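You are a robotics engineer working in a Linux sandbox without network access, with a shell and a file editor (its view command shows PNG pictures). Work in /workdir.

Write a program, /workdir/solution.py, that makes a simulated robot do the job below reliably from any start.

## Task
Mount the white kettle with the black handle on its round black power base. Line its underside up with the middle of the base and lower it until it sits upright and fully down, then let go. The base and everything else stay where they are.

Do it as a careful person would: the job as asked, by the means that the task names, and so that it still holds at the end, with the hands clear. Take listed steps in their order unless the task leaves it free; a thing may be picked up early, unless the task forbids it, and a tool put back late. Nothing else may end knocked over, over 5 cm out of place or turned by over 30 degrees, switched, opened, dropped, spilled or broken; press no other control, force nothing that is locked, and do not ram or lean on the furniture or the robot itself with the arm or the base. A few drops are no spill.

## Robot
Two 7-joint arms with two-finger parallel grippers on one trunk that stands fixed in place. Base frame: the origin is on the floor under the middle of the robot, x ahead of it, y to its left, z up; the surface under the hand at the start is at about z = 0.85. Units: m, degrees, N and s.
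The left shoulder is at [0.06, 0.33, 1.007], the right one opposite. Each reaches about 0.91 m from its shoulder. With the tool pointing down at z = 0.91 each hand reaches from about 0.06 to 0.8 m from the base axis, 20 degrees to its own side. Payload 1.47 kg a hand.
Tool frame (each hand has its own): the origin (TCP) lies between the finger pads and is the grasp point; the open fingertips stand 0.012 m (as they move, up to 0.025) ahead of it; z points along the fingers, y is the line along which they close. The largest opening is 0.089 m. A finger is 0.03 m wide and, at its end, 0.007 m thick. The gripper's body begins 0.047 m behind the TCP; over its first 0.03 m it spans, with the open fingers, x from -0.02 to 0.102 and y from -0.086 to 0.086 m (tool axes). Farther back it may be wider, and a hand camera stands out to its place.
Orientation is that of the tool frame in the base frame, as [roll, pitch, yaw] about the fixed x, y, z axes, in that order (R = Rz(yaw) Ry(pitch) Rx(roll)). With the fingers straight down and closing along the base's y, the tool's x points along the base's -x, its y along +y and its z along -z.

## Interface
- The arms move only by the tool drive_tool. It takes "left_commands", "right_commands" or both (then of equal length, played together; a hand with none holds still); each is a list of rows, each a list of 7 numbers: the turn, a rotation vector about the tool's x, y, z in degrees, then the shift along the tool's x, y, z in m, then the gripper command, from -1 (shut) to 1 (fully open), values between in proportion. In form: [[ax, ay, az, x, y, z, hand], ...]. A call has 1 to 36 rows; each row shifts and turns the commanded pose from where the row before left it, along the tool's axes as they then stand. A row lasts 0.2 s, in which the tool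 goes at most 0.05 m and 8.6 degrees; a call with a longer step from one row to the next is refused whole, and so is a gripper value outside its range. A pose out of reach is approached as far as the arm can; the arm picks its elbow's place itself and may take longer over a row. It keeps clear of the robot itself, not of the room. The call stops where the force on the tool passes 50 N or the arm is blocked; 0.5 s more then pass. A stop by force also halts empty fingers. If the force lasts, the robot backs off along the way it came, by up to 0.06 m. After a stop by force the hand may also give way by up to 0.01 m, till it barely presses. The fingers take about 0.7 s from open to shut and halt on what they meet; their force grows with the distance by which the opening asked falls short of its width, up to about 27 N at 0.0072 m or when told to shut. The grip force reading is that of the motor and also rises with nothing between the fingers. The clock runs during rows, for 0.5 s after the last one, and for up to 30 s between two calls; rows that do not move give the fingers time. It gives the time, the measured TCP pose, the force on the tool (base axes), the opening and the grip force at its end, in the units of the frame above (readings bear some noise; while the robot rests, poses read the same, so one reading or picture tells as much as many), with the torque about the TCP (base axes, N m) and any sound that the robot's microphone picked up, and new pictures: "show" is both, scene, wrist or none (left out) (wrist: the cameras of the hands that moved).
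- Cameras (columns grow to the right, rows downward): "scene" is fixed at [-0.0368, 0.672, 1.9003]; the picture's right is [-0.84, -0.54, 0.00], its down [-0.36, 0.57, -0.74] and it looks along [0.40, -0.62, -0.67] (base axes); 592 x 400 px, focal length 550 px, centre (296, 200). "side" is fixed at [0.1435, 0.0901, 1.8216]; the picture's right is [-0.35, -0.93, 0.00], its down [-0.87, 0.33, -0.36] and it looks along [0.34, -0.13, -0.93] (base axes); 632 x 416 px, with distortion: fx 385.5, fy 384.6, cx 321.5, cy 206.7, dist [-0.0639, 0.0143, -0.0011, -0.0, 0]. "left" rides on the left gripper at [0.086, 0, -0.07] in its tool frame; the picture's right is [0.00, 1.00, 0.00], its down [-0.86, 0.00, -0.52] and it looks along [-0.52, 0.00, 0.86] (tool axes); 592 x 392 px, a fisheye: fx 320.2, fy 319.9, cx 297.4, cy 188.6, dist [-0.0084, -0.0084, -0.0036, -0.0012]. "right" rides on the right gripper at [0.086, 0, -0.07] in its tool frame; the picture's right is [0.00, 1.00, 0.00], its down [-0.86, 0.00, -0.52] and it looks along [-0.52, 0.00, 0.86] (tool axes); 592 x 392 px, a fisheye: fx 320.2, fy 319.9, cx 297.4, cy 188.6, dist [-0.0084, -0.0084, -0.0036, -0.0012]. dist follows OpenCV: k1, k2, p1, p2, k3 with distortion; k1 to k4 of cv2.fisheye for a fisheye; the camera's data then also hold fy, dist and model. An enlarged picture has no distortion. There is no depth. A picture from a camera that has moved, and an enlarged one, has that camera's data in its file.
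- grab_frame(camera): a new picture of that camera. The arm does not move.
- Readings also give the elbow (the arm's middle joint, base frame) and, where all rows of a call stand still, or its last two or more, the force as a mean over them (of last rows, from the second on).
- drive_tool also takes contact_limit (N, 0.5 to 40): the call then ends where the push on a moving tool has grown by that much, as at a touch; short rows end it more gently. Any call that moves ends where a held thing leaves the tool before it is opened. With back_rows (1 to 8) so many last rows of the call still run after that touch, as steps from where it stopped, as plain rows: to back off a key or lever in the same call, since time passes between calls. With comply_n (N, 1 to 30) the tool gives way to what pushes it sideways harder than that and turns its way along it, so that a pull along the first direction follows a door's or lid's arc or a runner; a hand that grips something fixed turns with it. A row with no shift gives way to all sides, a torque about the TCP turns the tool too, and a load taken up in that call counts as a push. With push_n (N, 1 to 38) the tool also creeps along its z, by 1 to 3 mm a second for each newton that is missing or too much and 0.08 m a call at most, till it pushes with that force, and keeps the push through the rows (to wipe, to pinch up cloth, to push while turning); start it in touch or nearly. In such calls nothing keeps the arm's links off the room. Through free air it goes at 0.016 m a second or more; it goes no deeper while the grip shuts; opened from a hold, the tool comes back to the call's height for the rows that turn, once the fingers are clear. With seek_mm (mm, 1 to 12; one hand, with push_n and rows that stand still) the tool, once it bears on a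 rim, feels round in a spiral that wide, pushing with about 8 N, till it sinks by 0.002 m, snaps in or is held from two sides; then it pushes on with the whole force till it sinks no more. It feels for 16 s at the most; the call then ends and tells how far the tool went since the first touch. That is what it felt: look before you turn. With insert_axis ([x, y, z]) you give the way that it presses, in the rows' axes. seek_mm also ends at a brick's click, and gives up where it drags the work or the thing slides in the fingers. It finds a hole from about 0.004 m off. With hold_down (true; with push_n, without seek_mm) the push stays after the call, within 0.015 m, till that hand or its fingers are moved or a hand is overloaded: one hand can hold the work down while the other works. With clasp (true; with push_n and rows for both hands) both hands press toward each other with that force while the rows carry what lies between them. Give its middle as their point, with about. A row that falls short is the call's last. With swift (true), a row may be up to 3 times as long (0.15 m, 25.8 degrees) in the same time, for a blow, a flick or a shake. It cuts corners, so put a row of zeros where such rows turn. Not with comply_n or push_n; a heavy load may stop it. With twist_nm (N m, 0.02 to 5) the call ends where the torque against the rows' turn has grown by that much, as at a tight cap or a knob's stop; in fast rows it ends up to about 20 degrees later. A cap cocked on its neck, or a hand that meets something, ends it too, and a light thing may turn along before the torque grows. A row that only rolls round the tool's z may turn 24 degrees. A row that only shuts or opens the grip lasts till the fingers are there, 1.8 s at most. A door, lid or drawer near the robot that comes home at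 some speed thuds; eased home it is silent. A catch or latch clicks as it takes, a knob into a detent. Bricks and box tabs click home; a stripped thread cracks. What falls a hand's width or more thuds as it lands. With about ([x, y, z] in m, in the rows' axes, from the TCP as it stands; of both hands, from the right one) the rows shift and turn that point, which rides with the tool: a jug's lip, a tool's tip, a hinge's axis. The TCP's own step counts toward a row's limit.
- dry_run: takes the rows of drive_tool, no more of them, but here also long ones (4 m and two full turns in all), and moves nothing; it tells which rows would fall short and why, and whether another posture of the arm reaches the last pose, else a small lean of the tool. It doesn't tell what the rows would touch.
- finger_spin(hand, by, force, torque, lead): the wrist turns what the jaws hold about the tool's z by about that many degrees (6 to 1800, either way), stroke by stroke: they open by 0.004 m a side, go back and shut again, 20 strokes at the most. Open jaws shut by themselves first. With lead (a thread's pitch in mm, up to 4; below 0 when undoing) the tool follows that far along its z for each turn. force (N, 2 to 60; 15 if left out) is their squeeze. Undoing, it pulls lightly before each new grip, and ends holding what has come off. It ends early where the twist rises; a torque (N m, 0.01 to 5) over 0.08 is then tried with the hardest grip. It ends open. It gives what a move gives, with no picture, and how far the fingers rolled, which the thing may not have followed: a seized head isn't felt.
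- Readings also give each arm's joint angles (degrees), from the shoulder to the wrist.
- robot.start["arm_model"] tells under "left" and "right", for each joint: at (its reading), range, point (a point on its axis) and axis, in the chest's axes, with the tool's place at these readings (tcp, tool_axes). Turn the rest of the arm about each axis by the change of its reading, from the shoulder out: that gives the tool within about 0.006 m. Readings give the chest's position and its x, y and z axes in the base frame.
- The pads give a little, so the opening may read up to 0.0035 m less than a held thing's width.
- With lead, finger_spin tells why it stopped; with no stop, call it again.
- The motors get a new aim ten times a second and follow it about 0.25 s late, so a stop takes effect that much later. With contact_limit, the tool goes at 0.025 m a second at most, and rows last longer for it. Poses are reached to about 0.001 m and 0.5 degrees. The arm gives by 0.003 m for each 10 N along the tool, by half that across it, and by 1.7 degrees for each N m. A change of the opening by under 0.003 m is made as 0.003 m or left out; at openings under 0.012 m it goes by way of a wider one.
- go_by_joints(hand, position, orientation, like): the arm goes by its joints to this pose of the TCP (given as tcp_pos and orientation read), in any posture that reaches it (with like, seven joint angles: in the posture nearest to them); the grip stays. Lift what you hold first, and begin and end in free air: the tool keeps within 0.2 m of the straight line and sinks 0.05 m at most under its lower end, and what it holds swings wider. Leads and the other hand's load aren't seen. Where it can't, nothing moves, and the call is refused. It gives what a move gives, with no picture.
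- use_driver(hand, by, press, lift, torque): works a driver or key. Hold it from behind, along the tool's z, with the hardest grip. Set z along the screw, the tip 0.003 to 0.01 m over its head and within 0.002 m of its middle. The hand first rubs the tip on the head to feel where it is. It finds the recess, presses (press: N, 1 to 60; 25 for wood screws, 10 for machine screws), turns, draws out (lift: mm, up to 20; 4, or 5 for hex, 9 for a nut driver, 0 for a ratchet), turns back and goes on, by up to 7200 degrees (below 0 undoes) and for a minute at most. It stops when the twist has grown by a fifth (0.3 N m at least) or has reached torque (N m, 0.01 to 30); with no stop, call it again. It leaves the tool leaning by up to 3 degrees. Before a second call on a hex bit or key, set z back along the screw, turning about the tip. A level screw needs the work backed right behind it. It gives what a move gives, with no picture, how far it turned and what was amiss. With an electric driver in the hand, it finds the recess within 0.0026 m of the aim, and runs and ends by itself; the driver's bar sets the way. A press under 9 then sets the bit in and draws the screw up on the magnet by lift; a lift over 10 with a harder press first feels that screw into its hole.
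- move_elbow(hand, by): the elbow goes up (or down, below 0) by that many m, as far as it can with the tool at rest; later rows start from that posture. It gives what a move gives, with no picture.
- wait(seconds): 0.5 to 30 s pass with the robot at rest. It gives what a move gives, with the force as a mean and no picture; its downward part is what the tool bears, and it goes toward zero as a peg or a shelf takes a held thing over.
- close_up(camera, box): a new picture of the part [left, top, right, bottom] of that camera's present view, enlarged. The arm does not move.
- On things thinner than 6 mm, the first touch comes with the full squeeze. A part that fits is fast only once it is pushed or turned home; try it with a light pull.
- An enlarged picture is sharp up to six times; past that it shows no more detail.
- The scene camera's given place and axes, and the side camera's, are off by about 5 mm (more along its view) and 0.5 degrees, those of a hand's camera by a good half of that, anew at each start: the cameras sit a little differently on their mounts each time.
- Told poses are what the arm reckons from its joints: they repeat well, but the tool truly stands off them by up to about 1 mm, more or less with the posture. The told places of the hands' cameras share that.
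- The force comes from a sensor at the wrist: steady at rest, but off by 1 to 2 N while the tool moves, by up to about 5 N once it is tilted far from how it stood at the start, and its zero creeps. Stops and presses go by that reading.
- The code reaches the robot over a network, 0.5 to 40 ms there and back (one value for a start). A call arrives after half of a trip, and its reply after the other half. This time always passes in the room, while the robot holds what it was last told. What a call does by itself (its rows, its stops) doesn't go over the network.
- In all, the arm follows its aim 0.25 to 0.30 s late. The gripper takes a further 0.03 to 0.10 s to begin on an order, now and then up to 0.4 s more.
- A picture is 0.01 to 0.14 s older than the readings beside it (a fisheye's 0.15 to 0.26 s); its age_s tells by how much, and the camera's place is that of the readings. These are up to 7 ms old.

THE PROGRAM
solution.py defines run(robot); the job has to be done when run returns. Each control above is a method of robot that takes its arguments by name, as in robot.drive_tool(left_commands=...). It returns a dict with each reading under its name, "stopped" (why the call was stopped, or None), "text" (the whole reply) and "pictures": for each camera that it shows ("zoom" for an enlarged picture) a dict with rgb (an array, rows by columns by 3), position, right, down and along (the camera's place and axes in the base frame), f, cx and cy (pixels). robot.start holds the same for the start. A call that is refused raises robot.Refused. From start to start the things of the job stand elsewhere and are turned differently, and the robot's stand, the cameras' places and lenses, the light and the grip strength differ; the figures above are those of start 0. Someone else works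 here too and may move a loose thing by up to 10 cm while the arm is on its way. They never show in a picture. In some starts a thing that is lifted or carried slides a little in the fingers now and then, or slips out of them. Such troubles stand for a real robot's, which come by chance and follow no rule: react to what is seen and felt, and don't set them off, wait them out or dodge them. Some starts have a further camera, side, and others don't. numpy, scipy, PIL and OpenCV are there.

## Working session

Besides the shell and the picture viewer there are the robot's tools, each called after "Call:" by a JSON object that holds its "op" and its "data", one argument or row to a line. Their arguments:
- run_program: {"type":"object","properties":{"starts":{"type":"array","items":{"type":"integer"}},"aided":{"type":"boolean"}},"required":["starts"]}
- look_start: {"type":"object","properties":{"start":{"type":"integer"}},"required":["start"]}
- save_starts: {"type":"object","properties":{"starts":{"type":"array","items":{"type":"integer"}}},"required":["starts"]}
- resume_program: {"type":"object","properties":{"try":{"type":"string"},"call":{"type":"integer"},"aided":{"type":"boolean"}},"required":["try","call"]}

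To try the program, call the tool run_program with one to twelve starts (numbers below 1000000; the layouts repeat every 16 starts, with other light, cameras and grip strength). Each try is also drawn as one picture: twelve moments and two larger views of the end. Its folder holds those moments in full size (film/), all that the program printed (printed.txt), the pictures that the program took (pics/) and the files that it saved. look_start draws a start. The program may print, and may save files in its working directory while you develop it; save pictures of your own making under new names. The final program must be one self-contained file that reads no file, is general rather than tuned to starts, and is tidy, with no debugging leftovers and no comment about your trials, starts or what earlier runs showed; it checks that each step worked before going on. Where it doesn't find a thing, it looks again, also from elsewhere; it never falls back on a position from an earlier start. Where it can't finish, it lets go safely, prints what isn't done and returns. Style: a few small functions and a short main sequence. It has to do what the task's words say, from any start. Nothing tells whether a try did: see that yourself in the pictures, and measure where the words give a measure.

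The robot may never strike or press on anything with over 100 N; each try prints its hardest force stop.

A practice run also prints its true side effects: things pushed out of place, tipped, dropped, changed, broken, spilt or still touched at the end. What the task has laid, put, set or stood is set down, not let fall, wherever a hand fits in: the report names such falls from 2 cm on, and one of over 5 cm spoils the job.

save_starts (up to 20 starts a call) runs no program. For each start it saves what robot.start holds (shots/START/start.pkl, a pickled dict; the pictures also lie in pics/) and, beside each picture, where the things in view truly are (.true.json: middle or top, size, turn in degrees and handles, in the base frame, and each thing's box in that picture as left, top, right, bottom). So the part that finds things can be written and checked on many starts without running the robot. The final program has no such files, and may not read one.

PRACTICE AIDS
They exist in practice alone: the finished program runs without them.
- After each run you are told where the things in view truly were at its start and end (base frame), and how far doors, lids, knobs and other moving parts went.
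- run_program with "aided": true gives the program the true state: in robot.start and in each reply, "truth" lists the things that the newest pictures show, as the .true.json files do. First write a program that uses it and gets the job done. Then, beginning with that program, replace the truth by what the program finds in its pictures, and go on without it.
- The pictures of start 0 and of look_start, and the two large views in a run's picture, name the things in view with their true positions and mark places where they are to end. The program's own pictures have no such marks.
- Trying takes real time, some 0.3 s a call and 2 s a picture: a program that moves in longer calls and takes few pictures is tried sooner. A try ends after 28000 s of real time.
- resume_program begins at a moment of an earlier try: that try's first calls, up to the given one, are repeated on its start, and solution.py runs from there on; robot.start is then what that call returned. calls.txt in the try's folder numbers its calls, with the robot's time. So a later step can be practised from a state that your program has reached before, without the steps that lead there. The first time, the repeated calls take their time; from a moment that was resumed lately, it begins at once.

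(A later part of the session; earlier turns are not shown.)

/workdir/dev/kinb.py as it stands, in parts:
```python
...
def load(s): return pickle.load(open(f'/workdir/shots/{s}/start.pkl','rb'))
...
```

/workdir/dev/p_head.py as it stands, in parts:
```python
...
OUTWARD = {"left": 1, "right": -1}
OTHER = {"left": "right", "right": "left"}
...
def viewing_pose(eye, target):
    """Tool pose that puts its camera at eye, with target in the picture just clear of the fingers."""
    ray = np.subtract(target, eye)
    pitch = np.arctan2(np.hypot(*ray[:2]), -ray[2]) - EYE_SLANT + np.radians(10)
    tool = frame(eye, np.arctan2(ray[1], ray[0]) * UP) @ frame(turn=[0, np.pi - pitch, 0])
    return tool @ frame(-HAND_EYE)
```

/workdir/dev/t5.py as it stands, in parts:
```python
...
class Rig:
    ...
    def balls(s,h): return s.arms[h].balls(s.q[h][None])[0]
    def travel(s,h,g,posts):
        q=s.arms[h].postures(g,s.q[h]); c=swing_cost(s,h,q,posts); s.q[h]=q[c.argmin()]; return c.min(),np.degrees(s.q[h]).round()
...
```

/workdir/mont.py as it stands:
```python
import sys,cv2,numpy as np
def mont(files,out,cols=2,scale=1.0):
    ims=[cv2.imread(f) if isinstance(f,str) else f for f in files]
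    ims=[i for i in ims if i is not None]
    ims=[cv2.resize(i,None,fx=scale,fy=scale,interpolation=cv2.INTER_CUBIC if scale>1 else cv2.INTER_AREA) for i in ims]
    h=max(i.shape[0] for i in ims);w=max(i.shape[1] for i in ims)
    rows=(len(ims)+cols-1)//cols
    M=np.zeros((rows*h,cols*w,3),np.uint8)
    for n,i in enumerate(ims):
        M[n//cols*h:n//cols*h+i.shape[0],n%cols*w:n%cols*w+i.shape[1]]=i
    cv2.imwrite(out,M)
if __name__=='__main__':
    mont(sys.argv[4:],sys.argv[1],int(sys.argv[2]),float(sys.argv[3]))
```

View /workdir/v/a.png

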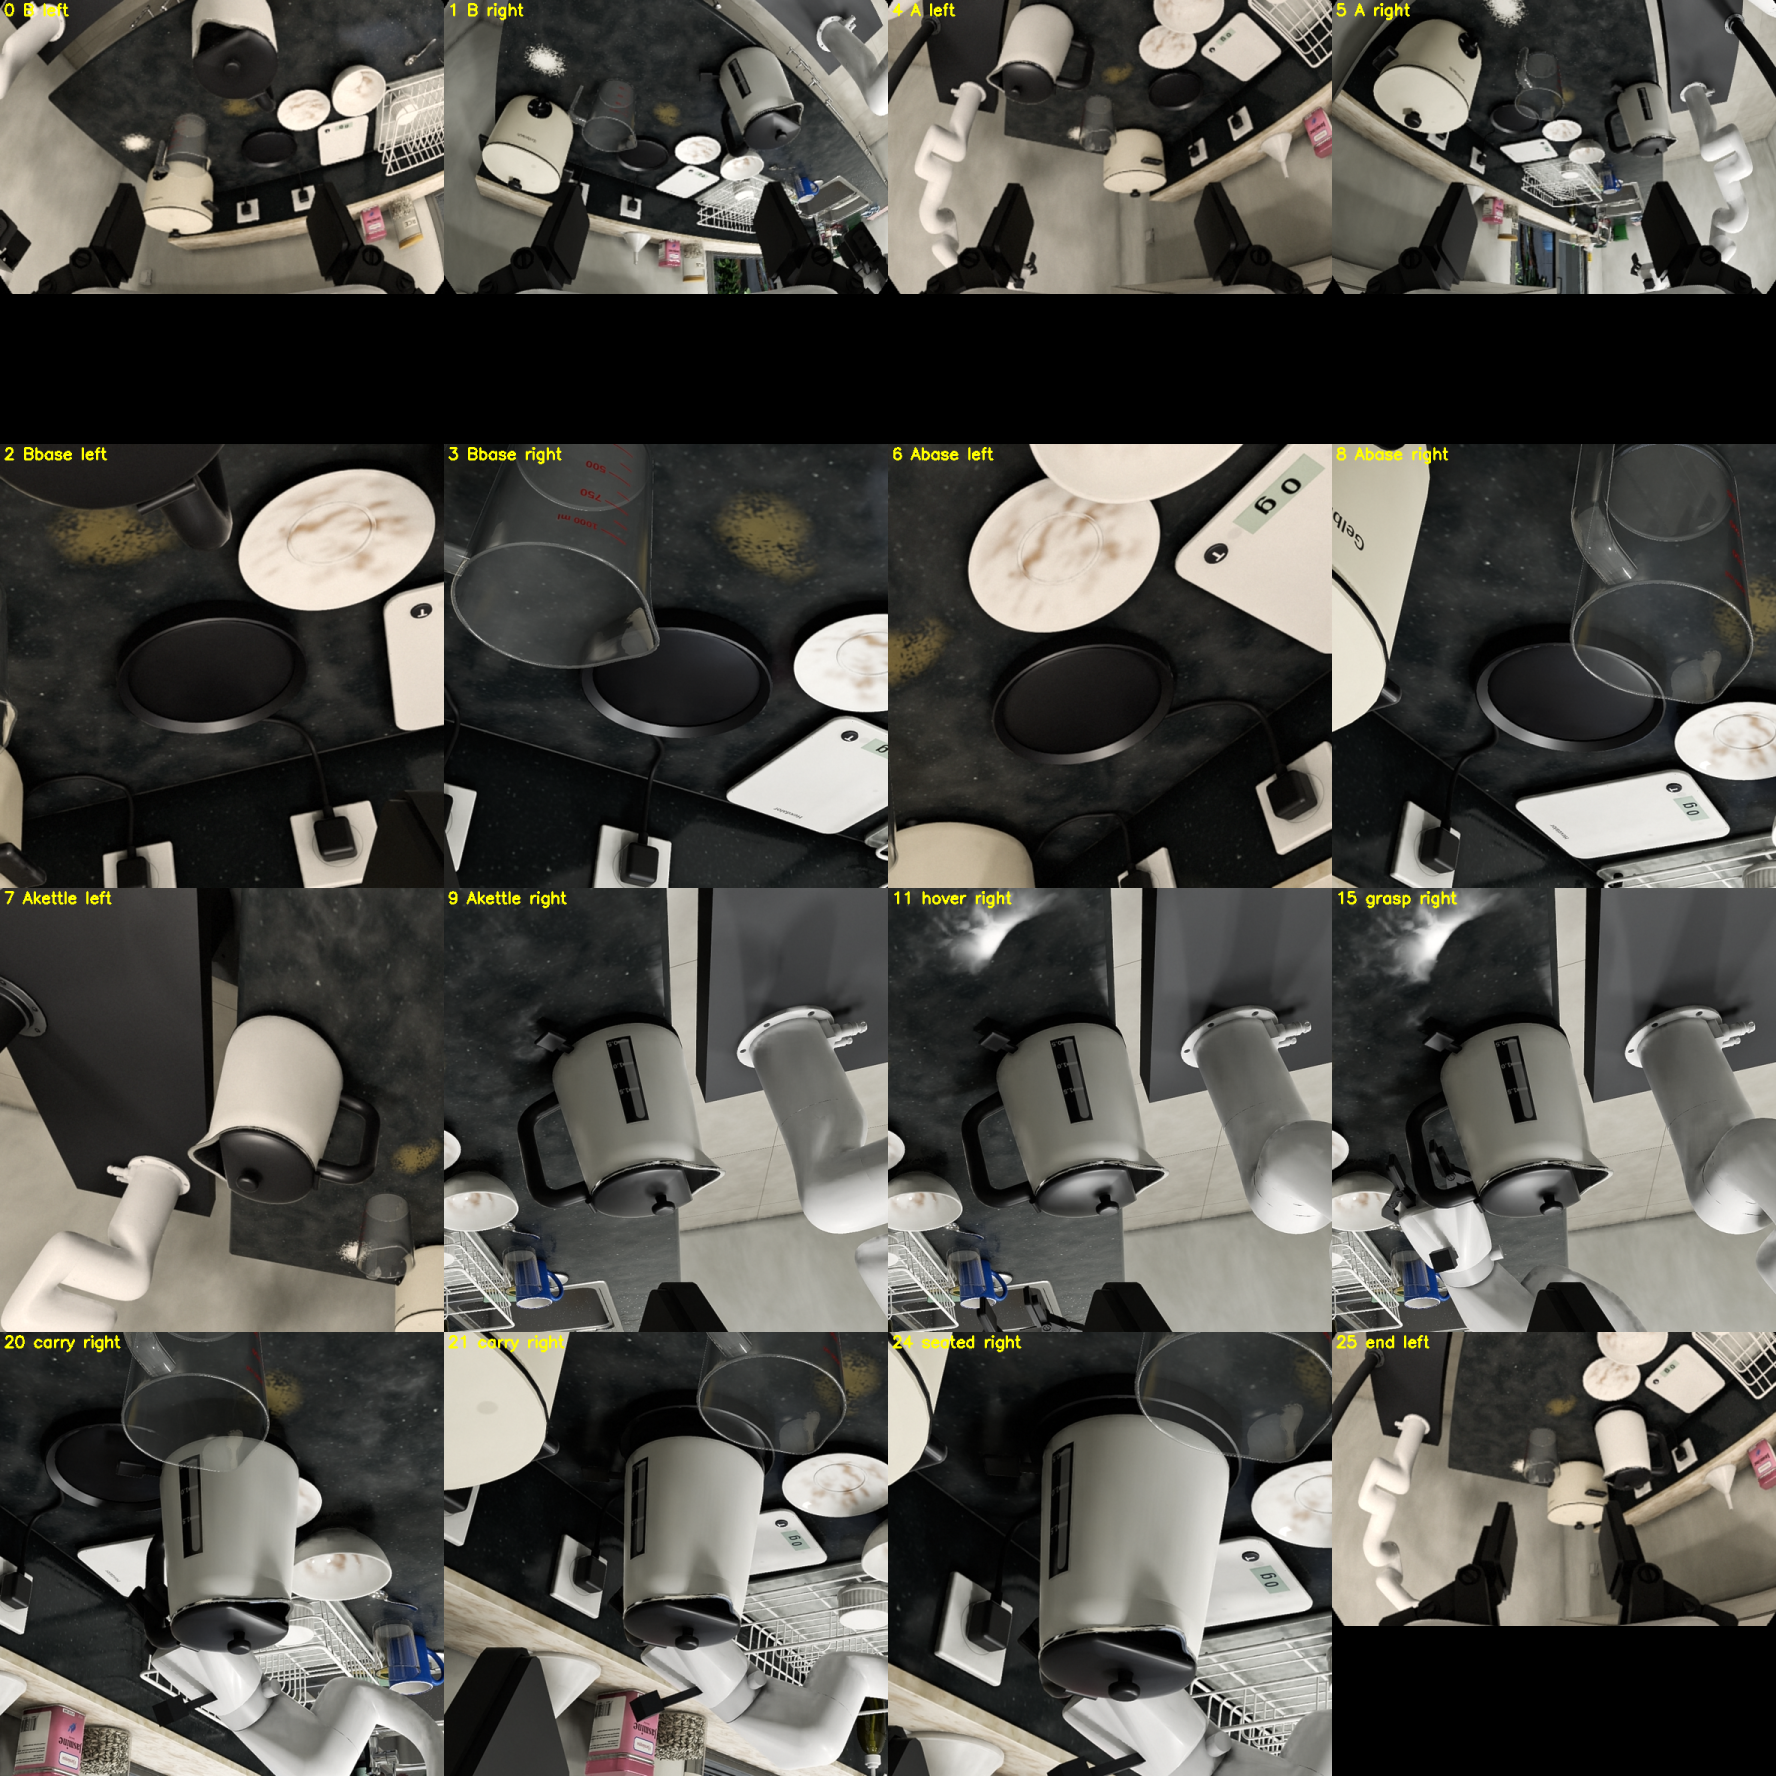

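```bash
cd /workdir; cat > dev/t10.py <<'EOF'
exec(open('dev/t5.py').read().split("if __name__")[0])
st=pickle.load(open('shots/1/start.pkl','rb'))
for eye,tg in [([.33,.5,1.36],[.55,0,.9]),([.36,.48,1.43],[.55,0.03,.85]),([.36,.48,1.48],[.55,0.03,.85]),([.14,.2,1.4],[.48,0.03,.85]),([.45,.25,1.4],[.55,0.03,.85])]:
    rig=Rig(st)
    for h in OTHER:
        r=rig.travel(h,viewing_pose(np.multiply(eye,[1,OUTWARD[h],1]),tg),[(0.6,0,0.42,1.0)]); print(eye,h,r,rig.balls(h)[[3,8]].ravel())
print(np.degrees([rig.arms['left'].low,rig.arms['left'].high]))
EOF
python3 dev/t10.py
```

```text
[0.33, 0.5, 1.36] left (np.float64(0.1341901441304302), array([ 55., -30., -49.,  71.,   2., 114., 122.])) [0.02 0.41 1.29 0.25 0.52 1.54]
[0.33, 0.5, 1.36] right (np.float64(0.12710842928219793), array([ 55., -30., -49.,  71.,   2., 114., 122.])) [ 0.02 -0.41  1.29  0.25 -0.52  1.54]Traceback (most recent call last):
  File "/workdir/dev/t10.py", line 6, in <module>
    r=rig.travel(h,viewing_pose(np.multiply(eye,[1,OUTWARD[h],1]),tg),[(0.6,0,0.42,1.0)]); print(eye,h,r,rig.balls(h)[[3,8]].ravel())
  File "<string>", line 10, in travel
  File "<string>", line 182, in swing_cost
  File "<string>", line 176, in posture_cost
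  File "<string>", line 176, in <genexpr>
  File "<string>", line 143, in crowding
ValueError: cannot reshape array of size 0 into shape (0,newaxis)
```

Call:
{"op": "run_program", "data": {
  "starts": [16,17,18,19,20,22,24,25,26,27,28,30],
  "aided": true
}}

```text
start 16: the program ran to its end; ended at 75 s after 60 calls; force stops 0; side effects: none; picture: runs/009_start16/film.png
truly, at the start (base frame, m): kettle middle [0.343, -0.019, 0.948], turned 58.0 degrees; kettle base top [0.808, 0.049, 0.867], turned -166.0 degrees; kettle lid middle [0.327, -0.043, 1.049], turned to -0.0 degrees (shut 0.0, open 82.0); kettle switch middle [0.437, -0.05, 0.872], turned to -0.0 degrees (shut 0.0, open 14.0); measuring jug middle [0.548, -0.215, 0.922], turned -90.0 degrees; rice bowl middle [0.565, 0.265, 0.884], turned -90.0 degrees; saucer middle [0.615, 0.117, 0.86], turned -90.0 degrees; electric pot heat dial middle [0.643, -0.38, 0.902], turned to 210.0 degrees (shut 210.0, open 0.0)
truly, at the end (base frame, m): kettle middle [0.799, 0.075, 0.964], turned 109.0 degrees; kettle base top [0.808, 0.049, 0.867], turned -166.0 degrees
truly, parts that move: kettle lid turns from 0 (shut) to 82 (open) degrees: -0 at the start, -0 to -0 on the way, -0 at the end; kettle switch turns from 0 (shut) to 14 (open) degrees: -0 at the start, -0 to -0 on the way, 0 at the end; electric pot heat dial turns from 210 (shut) to 0 (open) degrees: 210 at the start, 210 to 210 on the way, 210 at the end; kitchen scale tare button slides from 0 (shut) to 2 (open) mm: -0 at the start, -0 to -0 on the way, -0 at the end
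plan 0.23 right -1 30 [105.  14. -28.  88. -51.  99. 111.] True
lifted None q [ 95  14 -24 107 -54  82 124] F [-0.1, -0.5, -8.1] w 0.0226 K [0.345, -0.016, 0.991] 58.0 1
carry 0.13 q [ 37  53  -5  57 -40  15  52] F [0.5, -0.3, -8.2] w 0.023 K [0.798, 0.077, 0.992] 109.0 0
off [-0.0007  0.0011  0.044 ] base moved 0.0
seated True 0.0279 q [ 39  54  -8  59 -41  11  56] F [0.1, -0.1, -4.9] w 0.0226 K [0.799, 0.075, 0.964] 109.0 0
end None [ 0.0003 -0.0009  0.016 ] q [ 23 -16 -41  69  20 118 107] F [-0.2, -0.5, 0.7] w 0.0464 K [0.799, 0.075, 0.964] 109.0 0

start 17: the program ran to its end; ended at 75 s after 60 calls; force stops 0; side effects: none; picture: runs/009_start17/film.png
truly, at the start (base frame, m): kettle middle [0.3, 0.052, 0.948], turned -94.0 degrees; kettle base top [0.74, 0.028, 0.867], turned -90.0 degrees; kettle lid middle [0.302, 0.08, 1.049], turned to -0.0 degrees (shut 0.0, open 82.0); measuring jug middle [0.548, -0.165, 0.922], turned -90.0 degrees; kettle switch middle [0.202, 0.034, 0.872], turned to -0.0 degrees (shut 0.0, open 14.0); rice bowl middle [0.565, 0.315, 0.884], turned -90.0 degrees; saucer middle [0.615, 0.167, 0.86], turned -90.0 degrees; electric pot heat dial middle [0.643, -0.33, 0.902], turned to 210.0 degrees (shut 210.0, open 0.0); kitchen scale tare button middle [0.725, 0.221, 0.869], slid to -0.0 (shut 0.0, open 0.002)
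truly, at the end (base frame, m): kettle middle [0.739, 0.001, 0.964], turned -92.0 degrees; kettle base top [0.74, 0.028, 0.867], turned -90.0 degrees
truly, parts that move: kettle lid turns from 0 (shut) to 82 (open) degrees: -0 at the start, -0 to -0 on the way, -0 at the end; kettle switch turns from 0 (shut) to 14 (open) degrees: -0 at the start, -0 to -0 on the way, 0 at the end; electric pot heat dial turns from 210 (shut) to 0 (open) degrees: 210 at the start, 210 to 210 on the way, 210 at the end; kitchen scale tare button slides from 0 (shut) to 2 (open) mm: -0 at the start, -0 to -0 on the way, -0 at the end
plan 0.27 left 1 40 [114. -28. -17. 123. -58.  88. 101.] True
lifted None q [103 -22 -23 139 -66  64 112] F [-0.2, -0.1, -9.1] w 0.0232 K [0.299, 0.048, 0.99] -94.0 1
carry 0.06 q [ 54  42 -28  73 -18  26  52] F [-0.2, -0.3, -9.4] w 0.024 K [0.738, -0.002, 0.989] -92.0 2
off [-0.001  -0.0015  0.041 ] base moved 0.0
seated True 0.0273 q [ 55  44 -29  75 -18  23  54] F [-0.4, 0.6, -6.3] w 0.0228 K [0.739, 0.001, 0.964] -92.0 0
end None [-0.      0.0015  0.016 ] q [ 46 -25 -49  70   9 115 117] F [0.2, -0.2, -0.1] w 0.0464 K [0.739, 0.001, 0.964] -92.0 0

start 18: the program ran to its end; ended at 76 s after 60 calls; force stops 0; side effects: none; picture: runs/009_start18/film.png
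truly, at the start (base frame, m): kettle middle [0.42, 0.103, 0.948], turned -88.0 degrees; kettle base top [0.74, 0.028, 0.867], turned -90.0 degrees; kettle lid middle [0.42, 0.131, 1.049], turned to -0.0 degrees (shut 0.0, open 82.0); rice bowl middle [0.565, 0.315, 0.884], turned -90.0 degrees; kettle switch middle [0.325, 0.076, 0.872], turned to -0.0 degrees (shut 0.0, open 14.0); measuring jug middle [0.548, -0.165, 0.922], turned -90.0 degrees; saucer middle [0.615, 0.167, 0.86], turned -90.0 degrees; kitchen scale tare button middle [0.725, 0.221, 0.869], slid to -0.0 (shut 0.0, open 0.002); teaspoon middle [0.535, 0.555, 0.857], turned -68.0 degrees; electric pot heat dial middle [0.643, -0.33, 0.902], turned to 210.0 degrees (shut 210.0, open 0.0); ramekin middle [0.698, 0.475, 0.901], turned -90.0 degrees
truly, at the end (base frame, m): kettle middle [0.727, 0.003, 0.964], turned -117.0 degrees
truly, parts that move: kettle lid turns from 0 (shut) to 82 (open) degrees: -0 at the start, -0 to -0 on the way, -0 at the end; kettle switch turns from 0 (shut) to 14 (open) degrees: -0 at the start, -0 to -0 on the way, 0 at the end; kitchen scale tare button slides from 0 (shut) to 2 (open) mm: -0 at the start, -0 to -0 on the way, -0 at the end; electric pot heat dial turns from 210 (shut) to 0 (open) degrees: 210 at the start, 210 to 210 on the way, 210 at the end
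plan 0.27 left 1 30 [107. -32. -26. 131. -75.  82. 103.] True
lifted None q [ 96 -19 -34 140 -86  59 118] F [1.8, 0.6, -9.2] w 0.0232 K [0.42, 0.099, 0.99] -87.0 1
carry 0.14 q [  50   37  -32   73 -128  -18  147] F [1.6, 1.5, -9.2] w 0.0232 K [0.728, 0.0, 0.985] -117.0 1
off [ 0.0009 -0.0026  0.037 ] base moved 0.0
seated True 0.0217 q [  45   36  -24   77 -128  -13  142] F [1.5, 1.4, -7.1] w 0.0227 K [0.727, 0.003, 0.964] -117.0 0
end None [-0.0001  0.0004  0.016 ] q [-112   38  133   70   -8  115  132] F [0.6, 1.5, -0.5] w 0.0464 K [0.727, 0.003, 0.964] -117.0 0

start 19: the program ran to its end; ended at 70 s after 60 calls; force stops 0; side effects: none; picture: runs/009_start19/film.png
truly, at the start (base frame, m): kettle middle [0.324, -0.01, 0.948], turned -101.0 degrees; kettle base top [0.815, -0.024, 0.869], turned -126.0 degrees; kettle lid middle [0.33, 0.017, 1.049], turned to -0.0 degrees (shut 0.0, open 82.0); measuring jug middle [0.548, -0.215, 0.922], turned -90.0 degrees; kettle switch middle [0.225, -0.015, 0.872], turned to -0.0 degrees (shut 0.0, open 14.0); rice bowl middle [0.565, 0.265, 0.884], turned -90.0 degrees; saucer middle [0.615, 0.117, 0.86], turned -90.0 degrees
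truly, at the end (base frame, m): kettle middle [0.805, -0.051, 0.964], turned -112.0 degrees; kettle base top [0.815, -0.024, 0.867], turned -126.0 degrees
truly, parts that move: kettle lid turns from 0 (shut) to 82 (open) degrees: -0 at the start, -0 to -0 on the way, -0 at the end; kettle switch turns from 0 (shut) to 14 (open) degrees: -0 at the start, -0 to -0 on the way, 0 at the end; electric pot heat dial turns from 210 (shut) to 0 (open) degrees: 210 at the start, 210 to 210 on the way, 210 at the end; kitchen scale tare button slides from 0 (shut) to 2 (open) mm: -0 at the start, -0 to -0 on the way, -0 at the end
plan 0.13 left 1 40 [111. -21. -19. 119. -58.  76.  95.] True
lifted None q [ 97 -12 -20 132 -66  52 107] F [0.5, 0.0, -9.2] w 0.0229 K [0.323, -0.014, 0.99] -101.0 1
carry 0.04 q [ 37  52  -6  55 -11  25  24] F [0.1, -0.3, -9.1] w 0.0229 K [0.807, -0.052, 0.983] -112.0 1
off [ 0.0027 -0.0016  0.035 ] base moved 0.0
seated True 0.0199 q [ 38  51  -7  59 -12  22  26] F [-0.4, 0.6, -6.0] w 0.0229 K [0.804, -0.05, 0.964] -112.0 0
end None [ 0.0007 -0.0006  0.016 ] q [ 11 -14 -35  69  24 120 103] F [0.2, -0.1, -0.4] w 0.0463 K [0.805, -0.051, 0.964] -112.0 0

start 20: the program ran to its end; ended at 71 s after 60 calls; force stops 0; side effects: none; picture: runs/009_start20/film.png
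truly, at the start (base frame, m): kettle middle [0.325, 0.141, 0.948], turned -171.0 degrees; kettle base top [0.833, 0.059, 0.867], turned 48.0 degrees; kettle lid middle [0.353, 0.145, 1.049], turned to -0.0 degrees (shut 0.0, open 82.0); kettle switch middle [0.286, 0.233, 0.872], turned to -0.0 degrees (shut 0.0, open 14.0); measuring jug middle [0.548, -0.115, 0.922], turned -90.0 degrees; rice bowl middle [0.565, 0.365, 0.884], turned -90.0 degrees; saucer middle [0.615, 0.217, 0.86], turned -90.0 degrees; kitchen scale tare button middle [0.725, 0.271, 0.869], slid to -0.0 (shut 0.0, open 0.002); electric pot heat dial middle [0.643, -0.28, 0.902], turned to 210.0 degrees (shut 210.0, open 0.0); teaspoon middle [0.535, 0.605, 0.857], turned -68.0 degrees
truly, at the end (base frame, m): kettle middle [0.824, 0.085, 0.967], turned 88.0 degrees; kettle base top [0.833, 0.064, 0.867], turned 44.0 degrees
truly, parts that move: kettle lid turns from 0 (shut) to 82 (open) degrees: -0 at the start, -0 to -0 on the way, -0 at the end; kettle switch turns from 0 (shut) to 14 (open) degrees: -0 at the start, -0 to -0 on the way, 0 at the end; kitchen scale tare button slides from 0 (shut) to 2 (open) mm: -0 at the start, -0 to -0 on the way, -0 at the end; electric pot heat dial turns from 210 (shut) to 0 (open) degrees: 210 at the start, 210 to 210 on the way, 210 at the end
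plan 0.28 left -1 30 [ 92.  21. -33.  74. -16. 144. 144.] True
lifted None q [ 91   8 -28 110 -14 121 157] F [0.0, 1.1, -8.4] w 0.0231 K [0.318, 0.139, 0.976] -171.0 2
carry 0.22 q [ 41  34 -35  89 -52  15  78] F [-0.6, 2.2, -2.8] w 0.0228 K [0.807, 0.084, 0.978] 96.0 15
off [-0.023  -0.0073  0.03  ] base moved 0.0040000000000000036
seated True 0.0037 q [ 36  37 -32  85 -49  12  74] F [-2.1, 1.0, -3.5] w 0.0228 K [0.819, 0.084, 0.978] 92.0 16
end None [-0.01   -0.0075  0.019 ] q [ 46 -25 -48  71   9 115 117] F [0.2, -0.5, -0.2] w 0.0465 K [0.824, 0.085, 0.967] 88.0 3

start 22: the program ran to its end; ended at 71 s after 60 calls; force stops 0; side effects: kettle tipped; picture: runs/009_start22/film.png
truly, at the start (base frame, m): kettle middle [0.317, 0.101, 0.948], turned 83.0 degrees; kettle base top [0.692, -0.036, 0.867], turned -19.0 degrees; kettle lid middle [0.313, 0.073, 1.049], turned to -0.0 degrees (shut 0.0, open 82.0); kettle switch middle [0.416, 0.113, 0.872], turned to -0.0 degrees (shut 0.0, open 14.0); measuring jug middle [0.498, -0.165, 0.922], turned -90.0 degrees; saucer middle [0.565, 0.167, 0.86], turned -90.0 degrees; rice bowl middle [0.515, 0.315, 0.884], turned -90.0 degrees; electric pot heat dial middle [0.593, -0.33, 0.902], turned to 210.0 degrees (shut 210.0, open 0.0); kitchen scale tare button middle [0.675, 0.221, 0.869], slid to -0.0 (shut 0.0, open 0.002); electric pot lid middle [0.723, -0.33, 1.065], turned -90.0 degrees; kettle base middle [0.692, -0.036, 0.861], turned -19.0 degrees; electric pot middle [0.723, -0.33, 0.945], turned -90.0 degrees
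truly, at the end (base frame, m): kettle middle [0.774, -0.008, 0.946], turned 84.0 degrees; kettle base top [0.703, -0.062, 0.867], turned -18.0 degrees
truly, parts that move: kettle lid turns from 0 (shut) to 82 (open) degrees: -0 at the start, -0 to 0.2 on the way, 0.2 at the end; kettle switch turns from 0 (shut) to 14 (open) degrees: -0 at the start, -0 to 5.9 on the way, 0.2 at the end; electric pot heat dial turns from 210 (shut) to 0 (open) degrees: 210 at the start, 210 to 210 on the way, 210 at the end; kitchen scale tare button slides from 0 (shut) to 2 (open) mm: -0 at the start, -0 to -0 on the way, -0 at the end
plan 0.16 right -1 40 [ 92.  14.  -6.  82. -49.  87.  99.] True
lifted None q [ 85  16  -6 100 -53  68 111] F [-0.1, 0.1, -8.7] w 0.0268 K [0.317, 0.11, 0.97] 84.0 8
carry 0.08 q [ 46  34 -10  77 -41  38  71] F [-5.0, 3.4, 4.0] w 0.036 K [0.634, 0.018, 0.991] 68.0 49
off [-0.0717  0.0296  0.043 ] base moved 0.0036055512754639926
seated True 0.0181 q [ 38  44 -10  67 -38  32  64] F [-0.6, -0.9, -5.5] w 0.0228 K [0.735, -0.029, 0.973] 95.0 76
end None [ 0.068   0.0257 -0.002 ] q [ 25 -17 -42  70  19 118 107] F [0.3, 0.3, -0.2] w 0.0473 K [0.774, -0.008, 0.946] 84.0 101

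start 24: the program ran to its end; ended at 77 s after 60 calls; force stops 0; side effects: kettle tipped; picture: runs/009_start24/film.png
truly, at the start (base frame, m): kettle middle [0.268, 0.08, 0.948], turned 5.0 degrees; kettle base top [0.773, 0.048, 0.867], turned -110.0 degrees; kettle lid middle [0.24, 0.078, 1.049], turned to -0.0 degrees (shut 0.0, open 82.0); measuring jug middle [0.498, -0.115, 0.922], turned -90.0 degrees; kettle switch middle [0.301, -0.014, 0.872], turned to -0.0 degrees (shut 0.0, open 14.0); electric pot heat dial middle [0.593, -0.28, 0.902], turned to 210.0 degrees (shut 210.0, open 0.0); rice bowl middle [0.515, 0.365, 0.884], turned -90.0 degrees; saucer middle [0.565, 0.217, 0.86], turned -90.0 degrees; electric pot lid middle [0.723, -0.28, 1.065], turned -90.0 degrees
truly, at the end (base frame, m): kettle middle [0.815, 0.213, 0.951], turned 31.0 degrees; kettle base top [0.773, 0.048, 0.867], turned -109.0 degrees
truly, parts that move: kettle lid turns from 0 (shut) to 82 (open) degrees: -0 at the start, -0 to -0 on the way, -0 at the end; kettle switch turns from 0 (shut) to 14 (open) degrees: -0 at the start, -0 to 14 on the way, 14 at the end; electric pot heat dial turns from 210 (shut) to 0 (open) degrees: 210 at the start, 210 to 210 on the way, 210 at the end; kitchen scale tare button slides from 0 (shut) to 2 (open) mm: -0 at the start, -0 to -0 on the way, -0 at the end
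plan 0.27 left -1 30 [  2. -42.  -5. 141.  57.  80. -99.] True
lifted None q [   9  -34    3  155   72   61 -115] F [-0.2, -0.2, -9.6] w 0.0228 K [0.273, 0.08, 0.98] 7.0 3
carry 0.07 q [ 10  50  -5  56  66  44 -83] F [-18.7, -1.1, -6.4] w 0.0228 K [0.796, 0.053, 0.977] 51.0 12
off [ 0.0051 -0.0171  0.029 ] base moved 0.0
seated True 0.0006 q [  8  49  -4  58  68  44 -86] F [-8.9, -0.5, -6.0] w 0.0228 K [0.796, 0.072, 0.977] 51.0 11
end None [0.0176 0.1503 0.003 ] q [-120   33  131   71   -2  114  126] F [0.0, -0.2, -0.3] w 0.046 K [0.815, 0.213, 0.951] 31.0 46

start 25: the program ran to its end; ended at 78 s after 60 calls; force stops 0; side effects: none; picture: runs/009_start25/film.png
truly, at the start (base frame, m): kettle middle [0.338, 0.158, 0.948], turned 77.0 degrees; kettle base top [0.846, 0.139, 0.867], turned 179.0 degrees; kettle lid middle [0.331, 0.13, 1.049], turned to -0.0 degrees (shut 0.0, open 82.0); electric pot heat dial middle [0.643, -0.28, 0.902], turned to 210.0 degrees (shut 210.0, open 0.0); measuring jug middle [0.548, -0.115, 0.922], turned -90.0 degrees; kettle switch middle [0.437, 0.16, 0.872], turned to -0.0 degrees (shut 0.0, open 14.0); electric pot lid middle [0.773, -0.28, 1.065], turned -90.0 degrees; electric pot middle [0.773, -0.28, 0.945], turned -90.0 degrees; rice bowl middle [0.565, 0.365, 0.884], turned -90.0 degrees; saucer middle [0.615, 0.217, 0.86], turned -90.0 degrees
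truly, at the end (base frame, m): kettle middle [0.845, 0.112, 0.964], turned -92.0 degrees; kettle base top [0.846, 0.142, 0.867], turned -179.0 degrees
truly, parts that move: kettle lid turns from 0 (shut) to 82 (open) degrees: -0 at the start, -0 to -0 on the way, -0 at the end; electric pot heat dial turns from 210 (shut) to 0 (open) degrees: 210 at the start, 210 to 210 on the way, 210 at the end; kettle switch turns from 0 (shut) to 14 (open) degrees: -0 at the start, -0 to -0 on the way, 0 at the end; kitchen scale tare button slides from 0 (shut) to 2 (open) mm: -0 at the start, -0 to -0 on the way, -0 at the end
plan 1.88 left 1 40 [ 48.  43. -69.  49.  14. 154. 149.] True
lifted None q [ 79  35 -81  99  13 123 156] F [-0.2, 0.2, -8.9] w 0.0231 K [0.339, 0.162, 0.991] 77.0 0
carry 0.34 q [ 33  48 -16  63  -8  23  29] F [0.2, -0.2, -8.7] w 0.0231 K [0.842, 0.112, 0.99] -94.0 1
off [-0.002   0.0014  0.042 ] base moved 0.0
seated True 0.0279 q [ 34  50 -17  64  -8  20  31] F [0.2, -0.1, -4.9] w 0.0228 K [0.844, 0.11, 0.964] -94.0 0
end None [-0.     -0.0015  0.016 ] q [ 78 -45 -43  70 -17 117 139] F [0.2, -0.2, 0.1] w 0.0465 K [0.845, 0.112, 0.964] -92.0 0

start 26: the program ran to its end; ended at 73 s after 60 calls; force stops 0; side effects: none; picture: runs/009_start26/film.png
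truly, at the start (base frame, m): kettle middle [0.323, 0.092, 0.948], turned 60.0 degrees; kettle base top [0.82, 0.011, 0.868], turned -151.0 degrees; kettle lid middle [0.308, 0.068, 1.049], turned to -0.0 degrees (shut 0.0, open 82.0); measuring jug middle [0.548, -0.215, 0.922], turned -90.0 degrees; kettle switch middle [0.418, 0.065, 0.872], turned to -0.0 degrees (shut 0.0, open 14.0); rice bowl middle [0.565, 0.265, 0.884], turned -90.0 degrees; saucer middle [0.615, 0.117, 0.86], turned -90.0 degrees; electric pot heat dial middle [0.643, -0.38, 0.902], turned to 210.0 degrees (shut 210.0, open 0.0)
truly, at the end (base frame, m): kettle middle [0.809, 0.037, 0.964], turned 109.0 degrees; kettle base top [0.82, 0.011, 0.867], turned -151.0 degrees
truly, parts that move: kettle lid turns from 0 (shut) to 82 (open) degrees: -0 at the start, -0 to -0 on the way, -0 at the end; kettle switch turns from 0 (shut) to 14 (open) degrees: -0 at the start, -0 to -0 on the way, 0 at the end; electric pot heat dial turns from 210 (shut) to 0 (open) degrees: 210 at the start, 210 to 210 on the way, 210 at the end; kitchen scale tare button slides from 0 (shut) to 2 (open) mm: -0 at the start, -0 to -0 on the way, -0 at the end
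plan 0.32 right -1 40 [ 77.  39.  15.  44. -59. 114. 104.] True
lifted None q [ 68  30  12  79 -53  92 120] F [-0.3, 0.1, -8.9] w 0.0232 K [0.325, 0.096, 0.991] 60.0 0
carry 0.13 q [ 22  54  22  52 -46  31  41] F [-0.1, 0.1, -9.1] w 0.0232 K [0.811, 0.04, 0.984] 109.0 1
off [0.0003 0.0021 0.036 ] base moved 0.0
seated True 0.022 q [ 23  54  20  55 -48  28  44] F [0.1, -0.3, -5.5] w 0.0228 K [0.809, 0.036, 0.964] 109.0 0
end None [-0.0017 -0.0009  0.016 ] q [ 78 -45 -43  70 -17 117 139] F [0.0, 0.2, 0.0] w 0.0464 K [0.809, 0.037, 0.964] 109.0 0

start 27: the program ran to its end; ended at 74 s after 60 calls; force stops 0; side effects: none; picture: runs/009_start27/film.png
truly, at the start (base frame, m): kettle middle [0.408, 0.135, 0.948], turned -54.0 degrees; kettle base top [0.9, 0.081, 0.867], turned -164.0 degrees; kettle lid middle [0.392, 0.158, 1.049], turned to -0.0 degrees (shut 0.0, open 82.0); electric pot heat dial middle [0.693, -0.28, 0.902], turned to 210.0 degrees (shut 210.0, open 0.0); electric pot lid middle [0.823, -0.28, 1.065], turned -90.0 degrees; measuring jug middle [0.598, -0.115, 0.922], turned -90.0 degrees; electric pot middle [0.823, -0.28, 0.945], turned -90.0 degrees; kettle switch middle [0.344, 0.058, 0.872], turned to -0.0 degrees (shut 0.0, open 14.0); rice bowl middle [0.615, 0.365, 0.884], turned -90.0 degrees; saucer middle [0.665, 0.217, 0.86], turned -90.0 degrees
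truly, at the end (base frame, m): kettle middle [0.878, 0.058, 0.967], turned -126.0 degrees
truly, parts that move: kettle lid turns from 0 (shut) to 82 (open) degrees: -0 at the start, -0 to -0 on the way, -0 at the end; electric pot heat dial turns from 210 (shut) to 0 (open) degrees: 210 at the start, 210 to 210 on the way, 210 at the end; kettle switch turns from 0 (shut) to 14 (open) degrees: -0 at the start, -0 to -0 on the way, 0 at the end; kitchen scale tare button slides from 0 (shut) to 2 (open) mm: -0 at the start, -0 to -0 on the way, -0 at the end
plan 0.22 left 1 30 [ 47.  -3.  21. 107. -57.  93. 112.] True
lifted None q [ 42   0  16 123 -63  76 125] F [0.0, -0.4, -5.1] w 0.023 K [0.41, 0.13, 0.983] -54.0 2
carry 0.14 q [ -6  60  48  64 -51  13  13] F [-3.0, 1.9, -9.4] w 0.023 K [0.886, 0.054, 0.983] -127.0 1
off [ 0.0032 -0.0042  0.035 ] base moved 0.0
seated True 0.0142 q [ -6  59  46  66 -52  10  15] F [-5.0, 0.2, -4.5] w 0.0227 K [0.883, 0.058, 0.971] -126.0 1
end None [-0.0052  0.0001  0.019 ] q [ 58 -32 -49  71   0 114 124] F [-1.9, 1.2, -1.2] w 0.0464 K [0.878, 0.058, 0.967] -126.0 3

start 28: the program ran to its end; ended at 76 s after 60 calls; force stops 0; side effects: none; picture: runs/009_start28/film.png
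truly, at the start (base frame, m): kettle middle [0.319, 0.116, 0.948], turned -83.0 degrees; kettle base top [0.81, 0.02, 0.867], turned -154.0 degrees; kettle lid middle [0.316, 0.144, 1.049], turned to -0.0 degrees (shut 0.0, open 82.0); electric pot lid middle [0.723, -0.33, 1.065], turned -90.0 degrees; electric pot heat dial middle [0.593, -0.33, 0.902], turned to 210.0 degrees (shut 210.0, open 0.0); electric pot middle [0.723, -0.33, 0.945], turned -90.0 degrees; measuring jug middle [0.498, -0.165, 0.922], turned -90.0 degrees; kettle switch middle [0.226, 0.081, 0.872], turned to 0.0 degrees (shut 0.0, open 14.0); rice bowl middle [0.515, 0.315, 0.884], turned -90.0 degrees; saucer middle [0.565, 0.167, 0.86], turned -90.0 degrees; electric pot plug middle [0.888, -0.13, 0.965], turned -90.0 degrees; electric pot cord middle [0.847, -0.167, 0.872]; kitchen scale tare button middle [0.675, 0.221, 0.869], slid to -0.0 (shut 0.0, open 0.002)
truly, at the end (base frame, m): kettle middle [0.798, -0.009, 0.967], turned -105.0 degrees; kettle base top [0.81, 0.02, 0.867], turned -154.0 degrees
truly, parts that move: kettle lid turns from 0 (shut) to 82 (open) degrees: -0 at the start, -0 to -0 on the way, -0 at the end; electric pot heat dial turns from 210 (shut) to 0 (open) degrees: 210 at the start, 210 to 210 on the way, 210 at the end; kettle switch turns from 0 (shut) to 14 (open) degrees: 0 at the start, 0 to 0 on the way, 0 at the end; kitchen scale tare button slides from 0 (shut) to 2 (open) mm: -0 at the start, -0 to -0 on the way, -0 at the end
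plan 0.27 left 1 30 [103. -29.  -9. 130. -63.  94. 110.] True
lifted None q [ 91 -23 -13 146 -71  72 122] F [-0.2, -0.4, -9.0] w 0.0231 K [0.319, 0.113, 0.991] -83.0 1
carry 0.09 q [ 36  45 -10  70 -45   9  60] F [-0.1, -0.7, -8.9] w 0.0231 K [0.803, -0.008, 0.99] -106.0 1
off [ 0.0009 -0.0006  0.042 ] base moved 0.0
seated True 0.0212 q [ 39  46 -15  71 -47   6  65] F [-2.3, -2.6, -3.9] w 0.0228 K [0.801, -0.008, 0.97] -106.0 1
end None [-0.0046 -0.0015  0.019 ] q [ 23 -17 -41  70  20 118 107] F [0.3, 0.2, 0.2] w 0.0465 K [0.798, -0.009, 0.967] -105.0 3

start 30: the program ran to its end; ended at 76 s after 60 calls; force stops 0; side effects: rice bowl was pushed out of place; kettle was dropped, not set down; picture: runs/009_start30/film.png
truly, at the start (base frame, m): kettle middle [0.33, 0.005, 0.948], turned -18.0 degrees; kettle base top [0.859, -0.003, 0.867], turned -158.0 degrees; kettle lid middle [0.303, 0.014, 1.049], turned to -0.0 degrees (shut 0.0, open 82.0); kettle switch middle [0.323, -0.094, 0.872], turned to -0.0 degrees (shut 0.0, open 14.0); measuring jug middle [0.548, -0.165, 0.922], turned -90.0 degrees; saucer middle [0.615, 0.167, 0.86], turned -90.0 degrees; rice bowl middle [0.565, 0.315, 0.884], turned -90.0 degrees; electric pot heat dial middle [0.643, -0.33, 0.902], turned to 210.0 degrees (shut 210.0, open 0.0); kitchen scale tare button middle [0.725, 0.221, 0.869], slid to -0.0 (shut 0.0, open 0.002)
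truly, at the end (base frame, m): kettle middle [0.377, 0.497, 0.948], turned 30.0 degrees; kettle base top [0.859, -0.001, 0.867], turned -156.0 degrees; kettle lid middle [0.353, 0.483, 1.049], turned to -0.0 degrees (shut 0.0, open 82.0)
truly, parts that move: kettle lid turns from 0 (shut) to 82 (open) degrees: -0 at the start, -0 to -0 on the way, -0 at the end; kettle switch turns from 0 (shut) to 14 (open) degrees: -0 at the start, -0 to 0.3 on the way, -0 at the end; electric pot heat dial turns from 210 (shut) to 0 (open) degrees: 210 at the start, 210 to 210 on the way, 210 at the end; kitchen scale tare button slides from 0 (shut) to 2 (open) mm: -0 at the start, -0 to -0 on the way, -0 at the end
plan 0.43 left -1 40 [  -2.   -8.   17.  106.   53.   85. -102.] True
lifted None q [  10   -3   16  123   58   64 -114] F [-0.2, 0.1, -8.8] w 0.0228 K [0.334, 0.005, 0.99] -18.0 1
carry 0.27 q [ 45  51 -44  67  15  28  19] F [-7.5, 1.9, -6.4] w 0.0237 K [0.838, 0.026, 0.989] 88.0 7
off [-0.023  -0.0035  0.041 ] base moved 0.004123105625617661
seated True 0.0139 q [ 39  56 -42  57  16  30  20] F [-4.5, 0.7, -5.9] w 0.0248 K [0.856, 0.029, 0.98] 88.0 15
end None [-0.5067  0.4838  0.    ] q [ 46 -25 -49  71   9 115 116] F [-0.4, 0.0, 0.3] w 0.0465 K [0.377, 0.497, 0.948] 30.0 0
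```

```bash
cd /workdir; cat > dev/lg2.py <<'EOF'
import pickle,sys,numpy as np,cv2
sys.path.insert(0,'.')
from mont import mont
# usage: cols scale run:idx,idx ...
ims=[]
for a in sys.argv[3:]:
    r,idx=a.split(':'); d=pickle.load(open(f'runs/{r}/log.pkl','rb'))['log']
    for i in eval('['+idx+']'):
        im=np.ascontiguousarray((255*(d[i]['pic']['rgb'][...,::-1]/255.)**0.7).astype(np.uint8))
        if d[i]['cam']!='scene' and d[i]['pic']['down'][2]>0: im=np.ascontiguousarray(im[::-1,::-1])
        cv2.putText(im,f"{r[9:]}/{i} {d[i]['tag']} {d[i]['cam']}",(5,20),0,.7,(0,255,255),2); ims.append(im)
mont(ims,'v/a.png',int(sys.argv[1]),float(sys.argv[2]))
EOF
python3 dev/lg2.py 3 1 009_start28:21,24,26 009_start27:21,24,26 009_start30:21,24,23; python3 - <<'EOF'
import pickle
seen={}
for s in (28,27,30,17,18):
    d=pickle.load(open(f'/workdir/runs/009_start{s}/log.pkl','rb'))['log']; k=d[-1]['known']
    print(s,k['saucer']['centre'],[(n,t.get('centre') or t.get('top'),t.get('size')) for n,t in k.items() if 'plug' in n or 'cord' in n or 'base' in n])
    seen.update(k)
print(list(seen))
EOF
```

```text
28 [0.565, 0.167, 0.86] [('kettle base', [0.81, 0.02, 0.867], [0.02, 0.02]), ('electric pot plug', [0.888, -0.13, 0.965], [0.036, 0.04, 0.043]), ('electric pot cord', [0.847, -0.167, 0.872], None), ('kettle base cord', [0.868, 0.027, 0.881], None), ('kettle base plug', [0.888, 0.09, 0.965], [0.036, 0.04, 0.043])]
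27 [0.665, 0.217, 0.86] [('kettle base', [0.9, 0.081, 0.867], [0.02, 0.02]), ('kettle base cord', [0.958, 0.078, 0.881], None), ('kettle base plug', [0.988, 0.14, 0.965], [0.036, 0.04, 0.043]), ('electric pot plug', [0.988, -0.08, 0.965], [0.036, 0.04, 0.043]), ('electric pot cord', [0.947, -0.117, 0.872], None)]
30 [0.615, 0.167, 0.86] [('kettle base', [0.859, -0.001, 0.867], [0.02, 0.02]), ('kettle base plug', [0.938, 0.09, 0.965], [0.036, 0.04, 0.043]), ('kettle base cord', [0.917, 0.009, 0.889], None), ('electric pot plug', [0.938, -0.13, 0.965], [0.036, 0.04, 0.043]), ('electric pot cord', [0.897, -0.167, 0.872], None)]
17 [0.615, 0.167, 0.86] [('kettle base', [0.74, 0.028, 0.867], [0.02, 0.02]), ('kettle base cord', [0.89, 0.075, 0.872], None), ('electric pot plug', [0.938, -0.13, 0.965], [0.036, 0.04, 0.043]), ('kettle base plug', [0.938, 0.09, 0.965], [0.036, 0.04, 0.043]), ('electric pot cord', [0.897, -0.167, 0.872], None)]
18 [0.615, 0.167, 0.86] [('kettle base', [0.74, 0.028, 0.867], [0.02, 0.02]), ('kettle base cord', [0.89, 0.075, 0.872], None), ('kettle base plug', [0.938, 0.09, 0.965], [0.036, 0.04, 0.043]), ('electric pot plug', [0.938, -0.13, 0.965], [0.036, 0.04, 0.043]), ('electric pot cord', [0.897, -0.167, 0.872], None)]
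['kettle', 'kettle base', 'kettle lid', 'electric pot lid', 'electric pot heat dial', 'electric pot', 'measuring jug', 'kettle switch', 'rice bowl', 'saucer', 'electric pot plug', 'electric pot cord', 'kitchen scale tare button', 'kettle base cord', 'kettle base plug', 'kitchen scale', 'funnel', 'ramekin', 'teaspoon', 'tea tin', 'lid']
```

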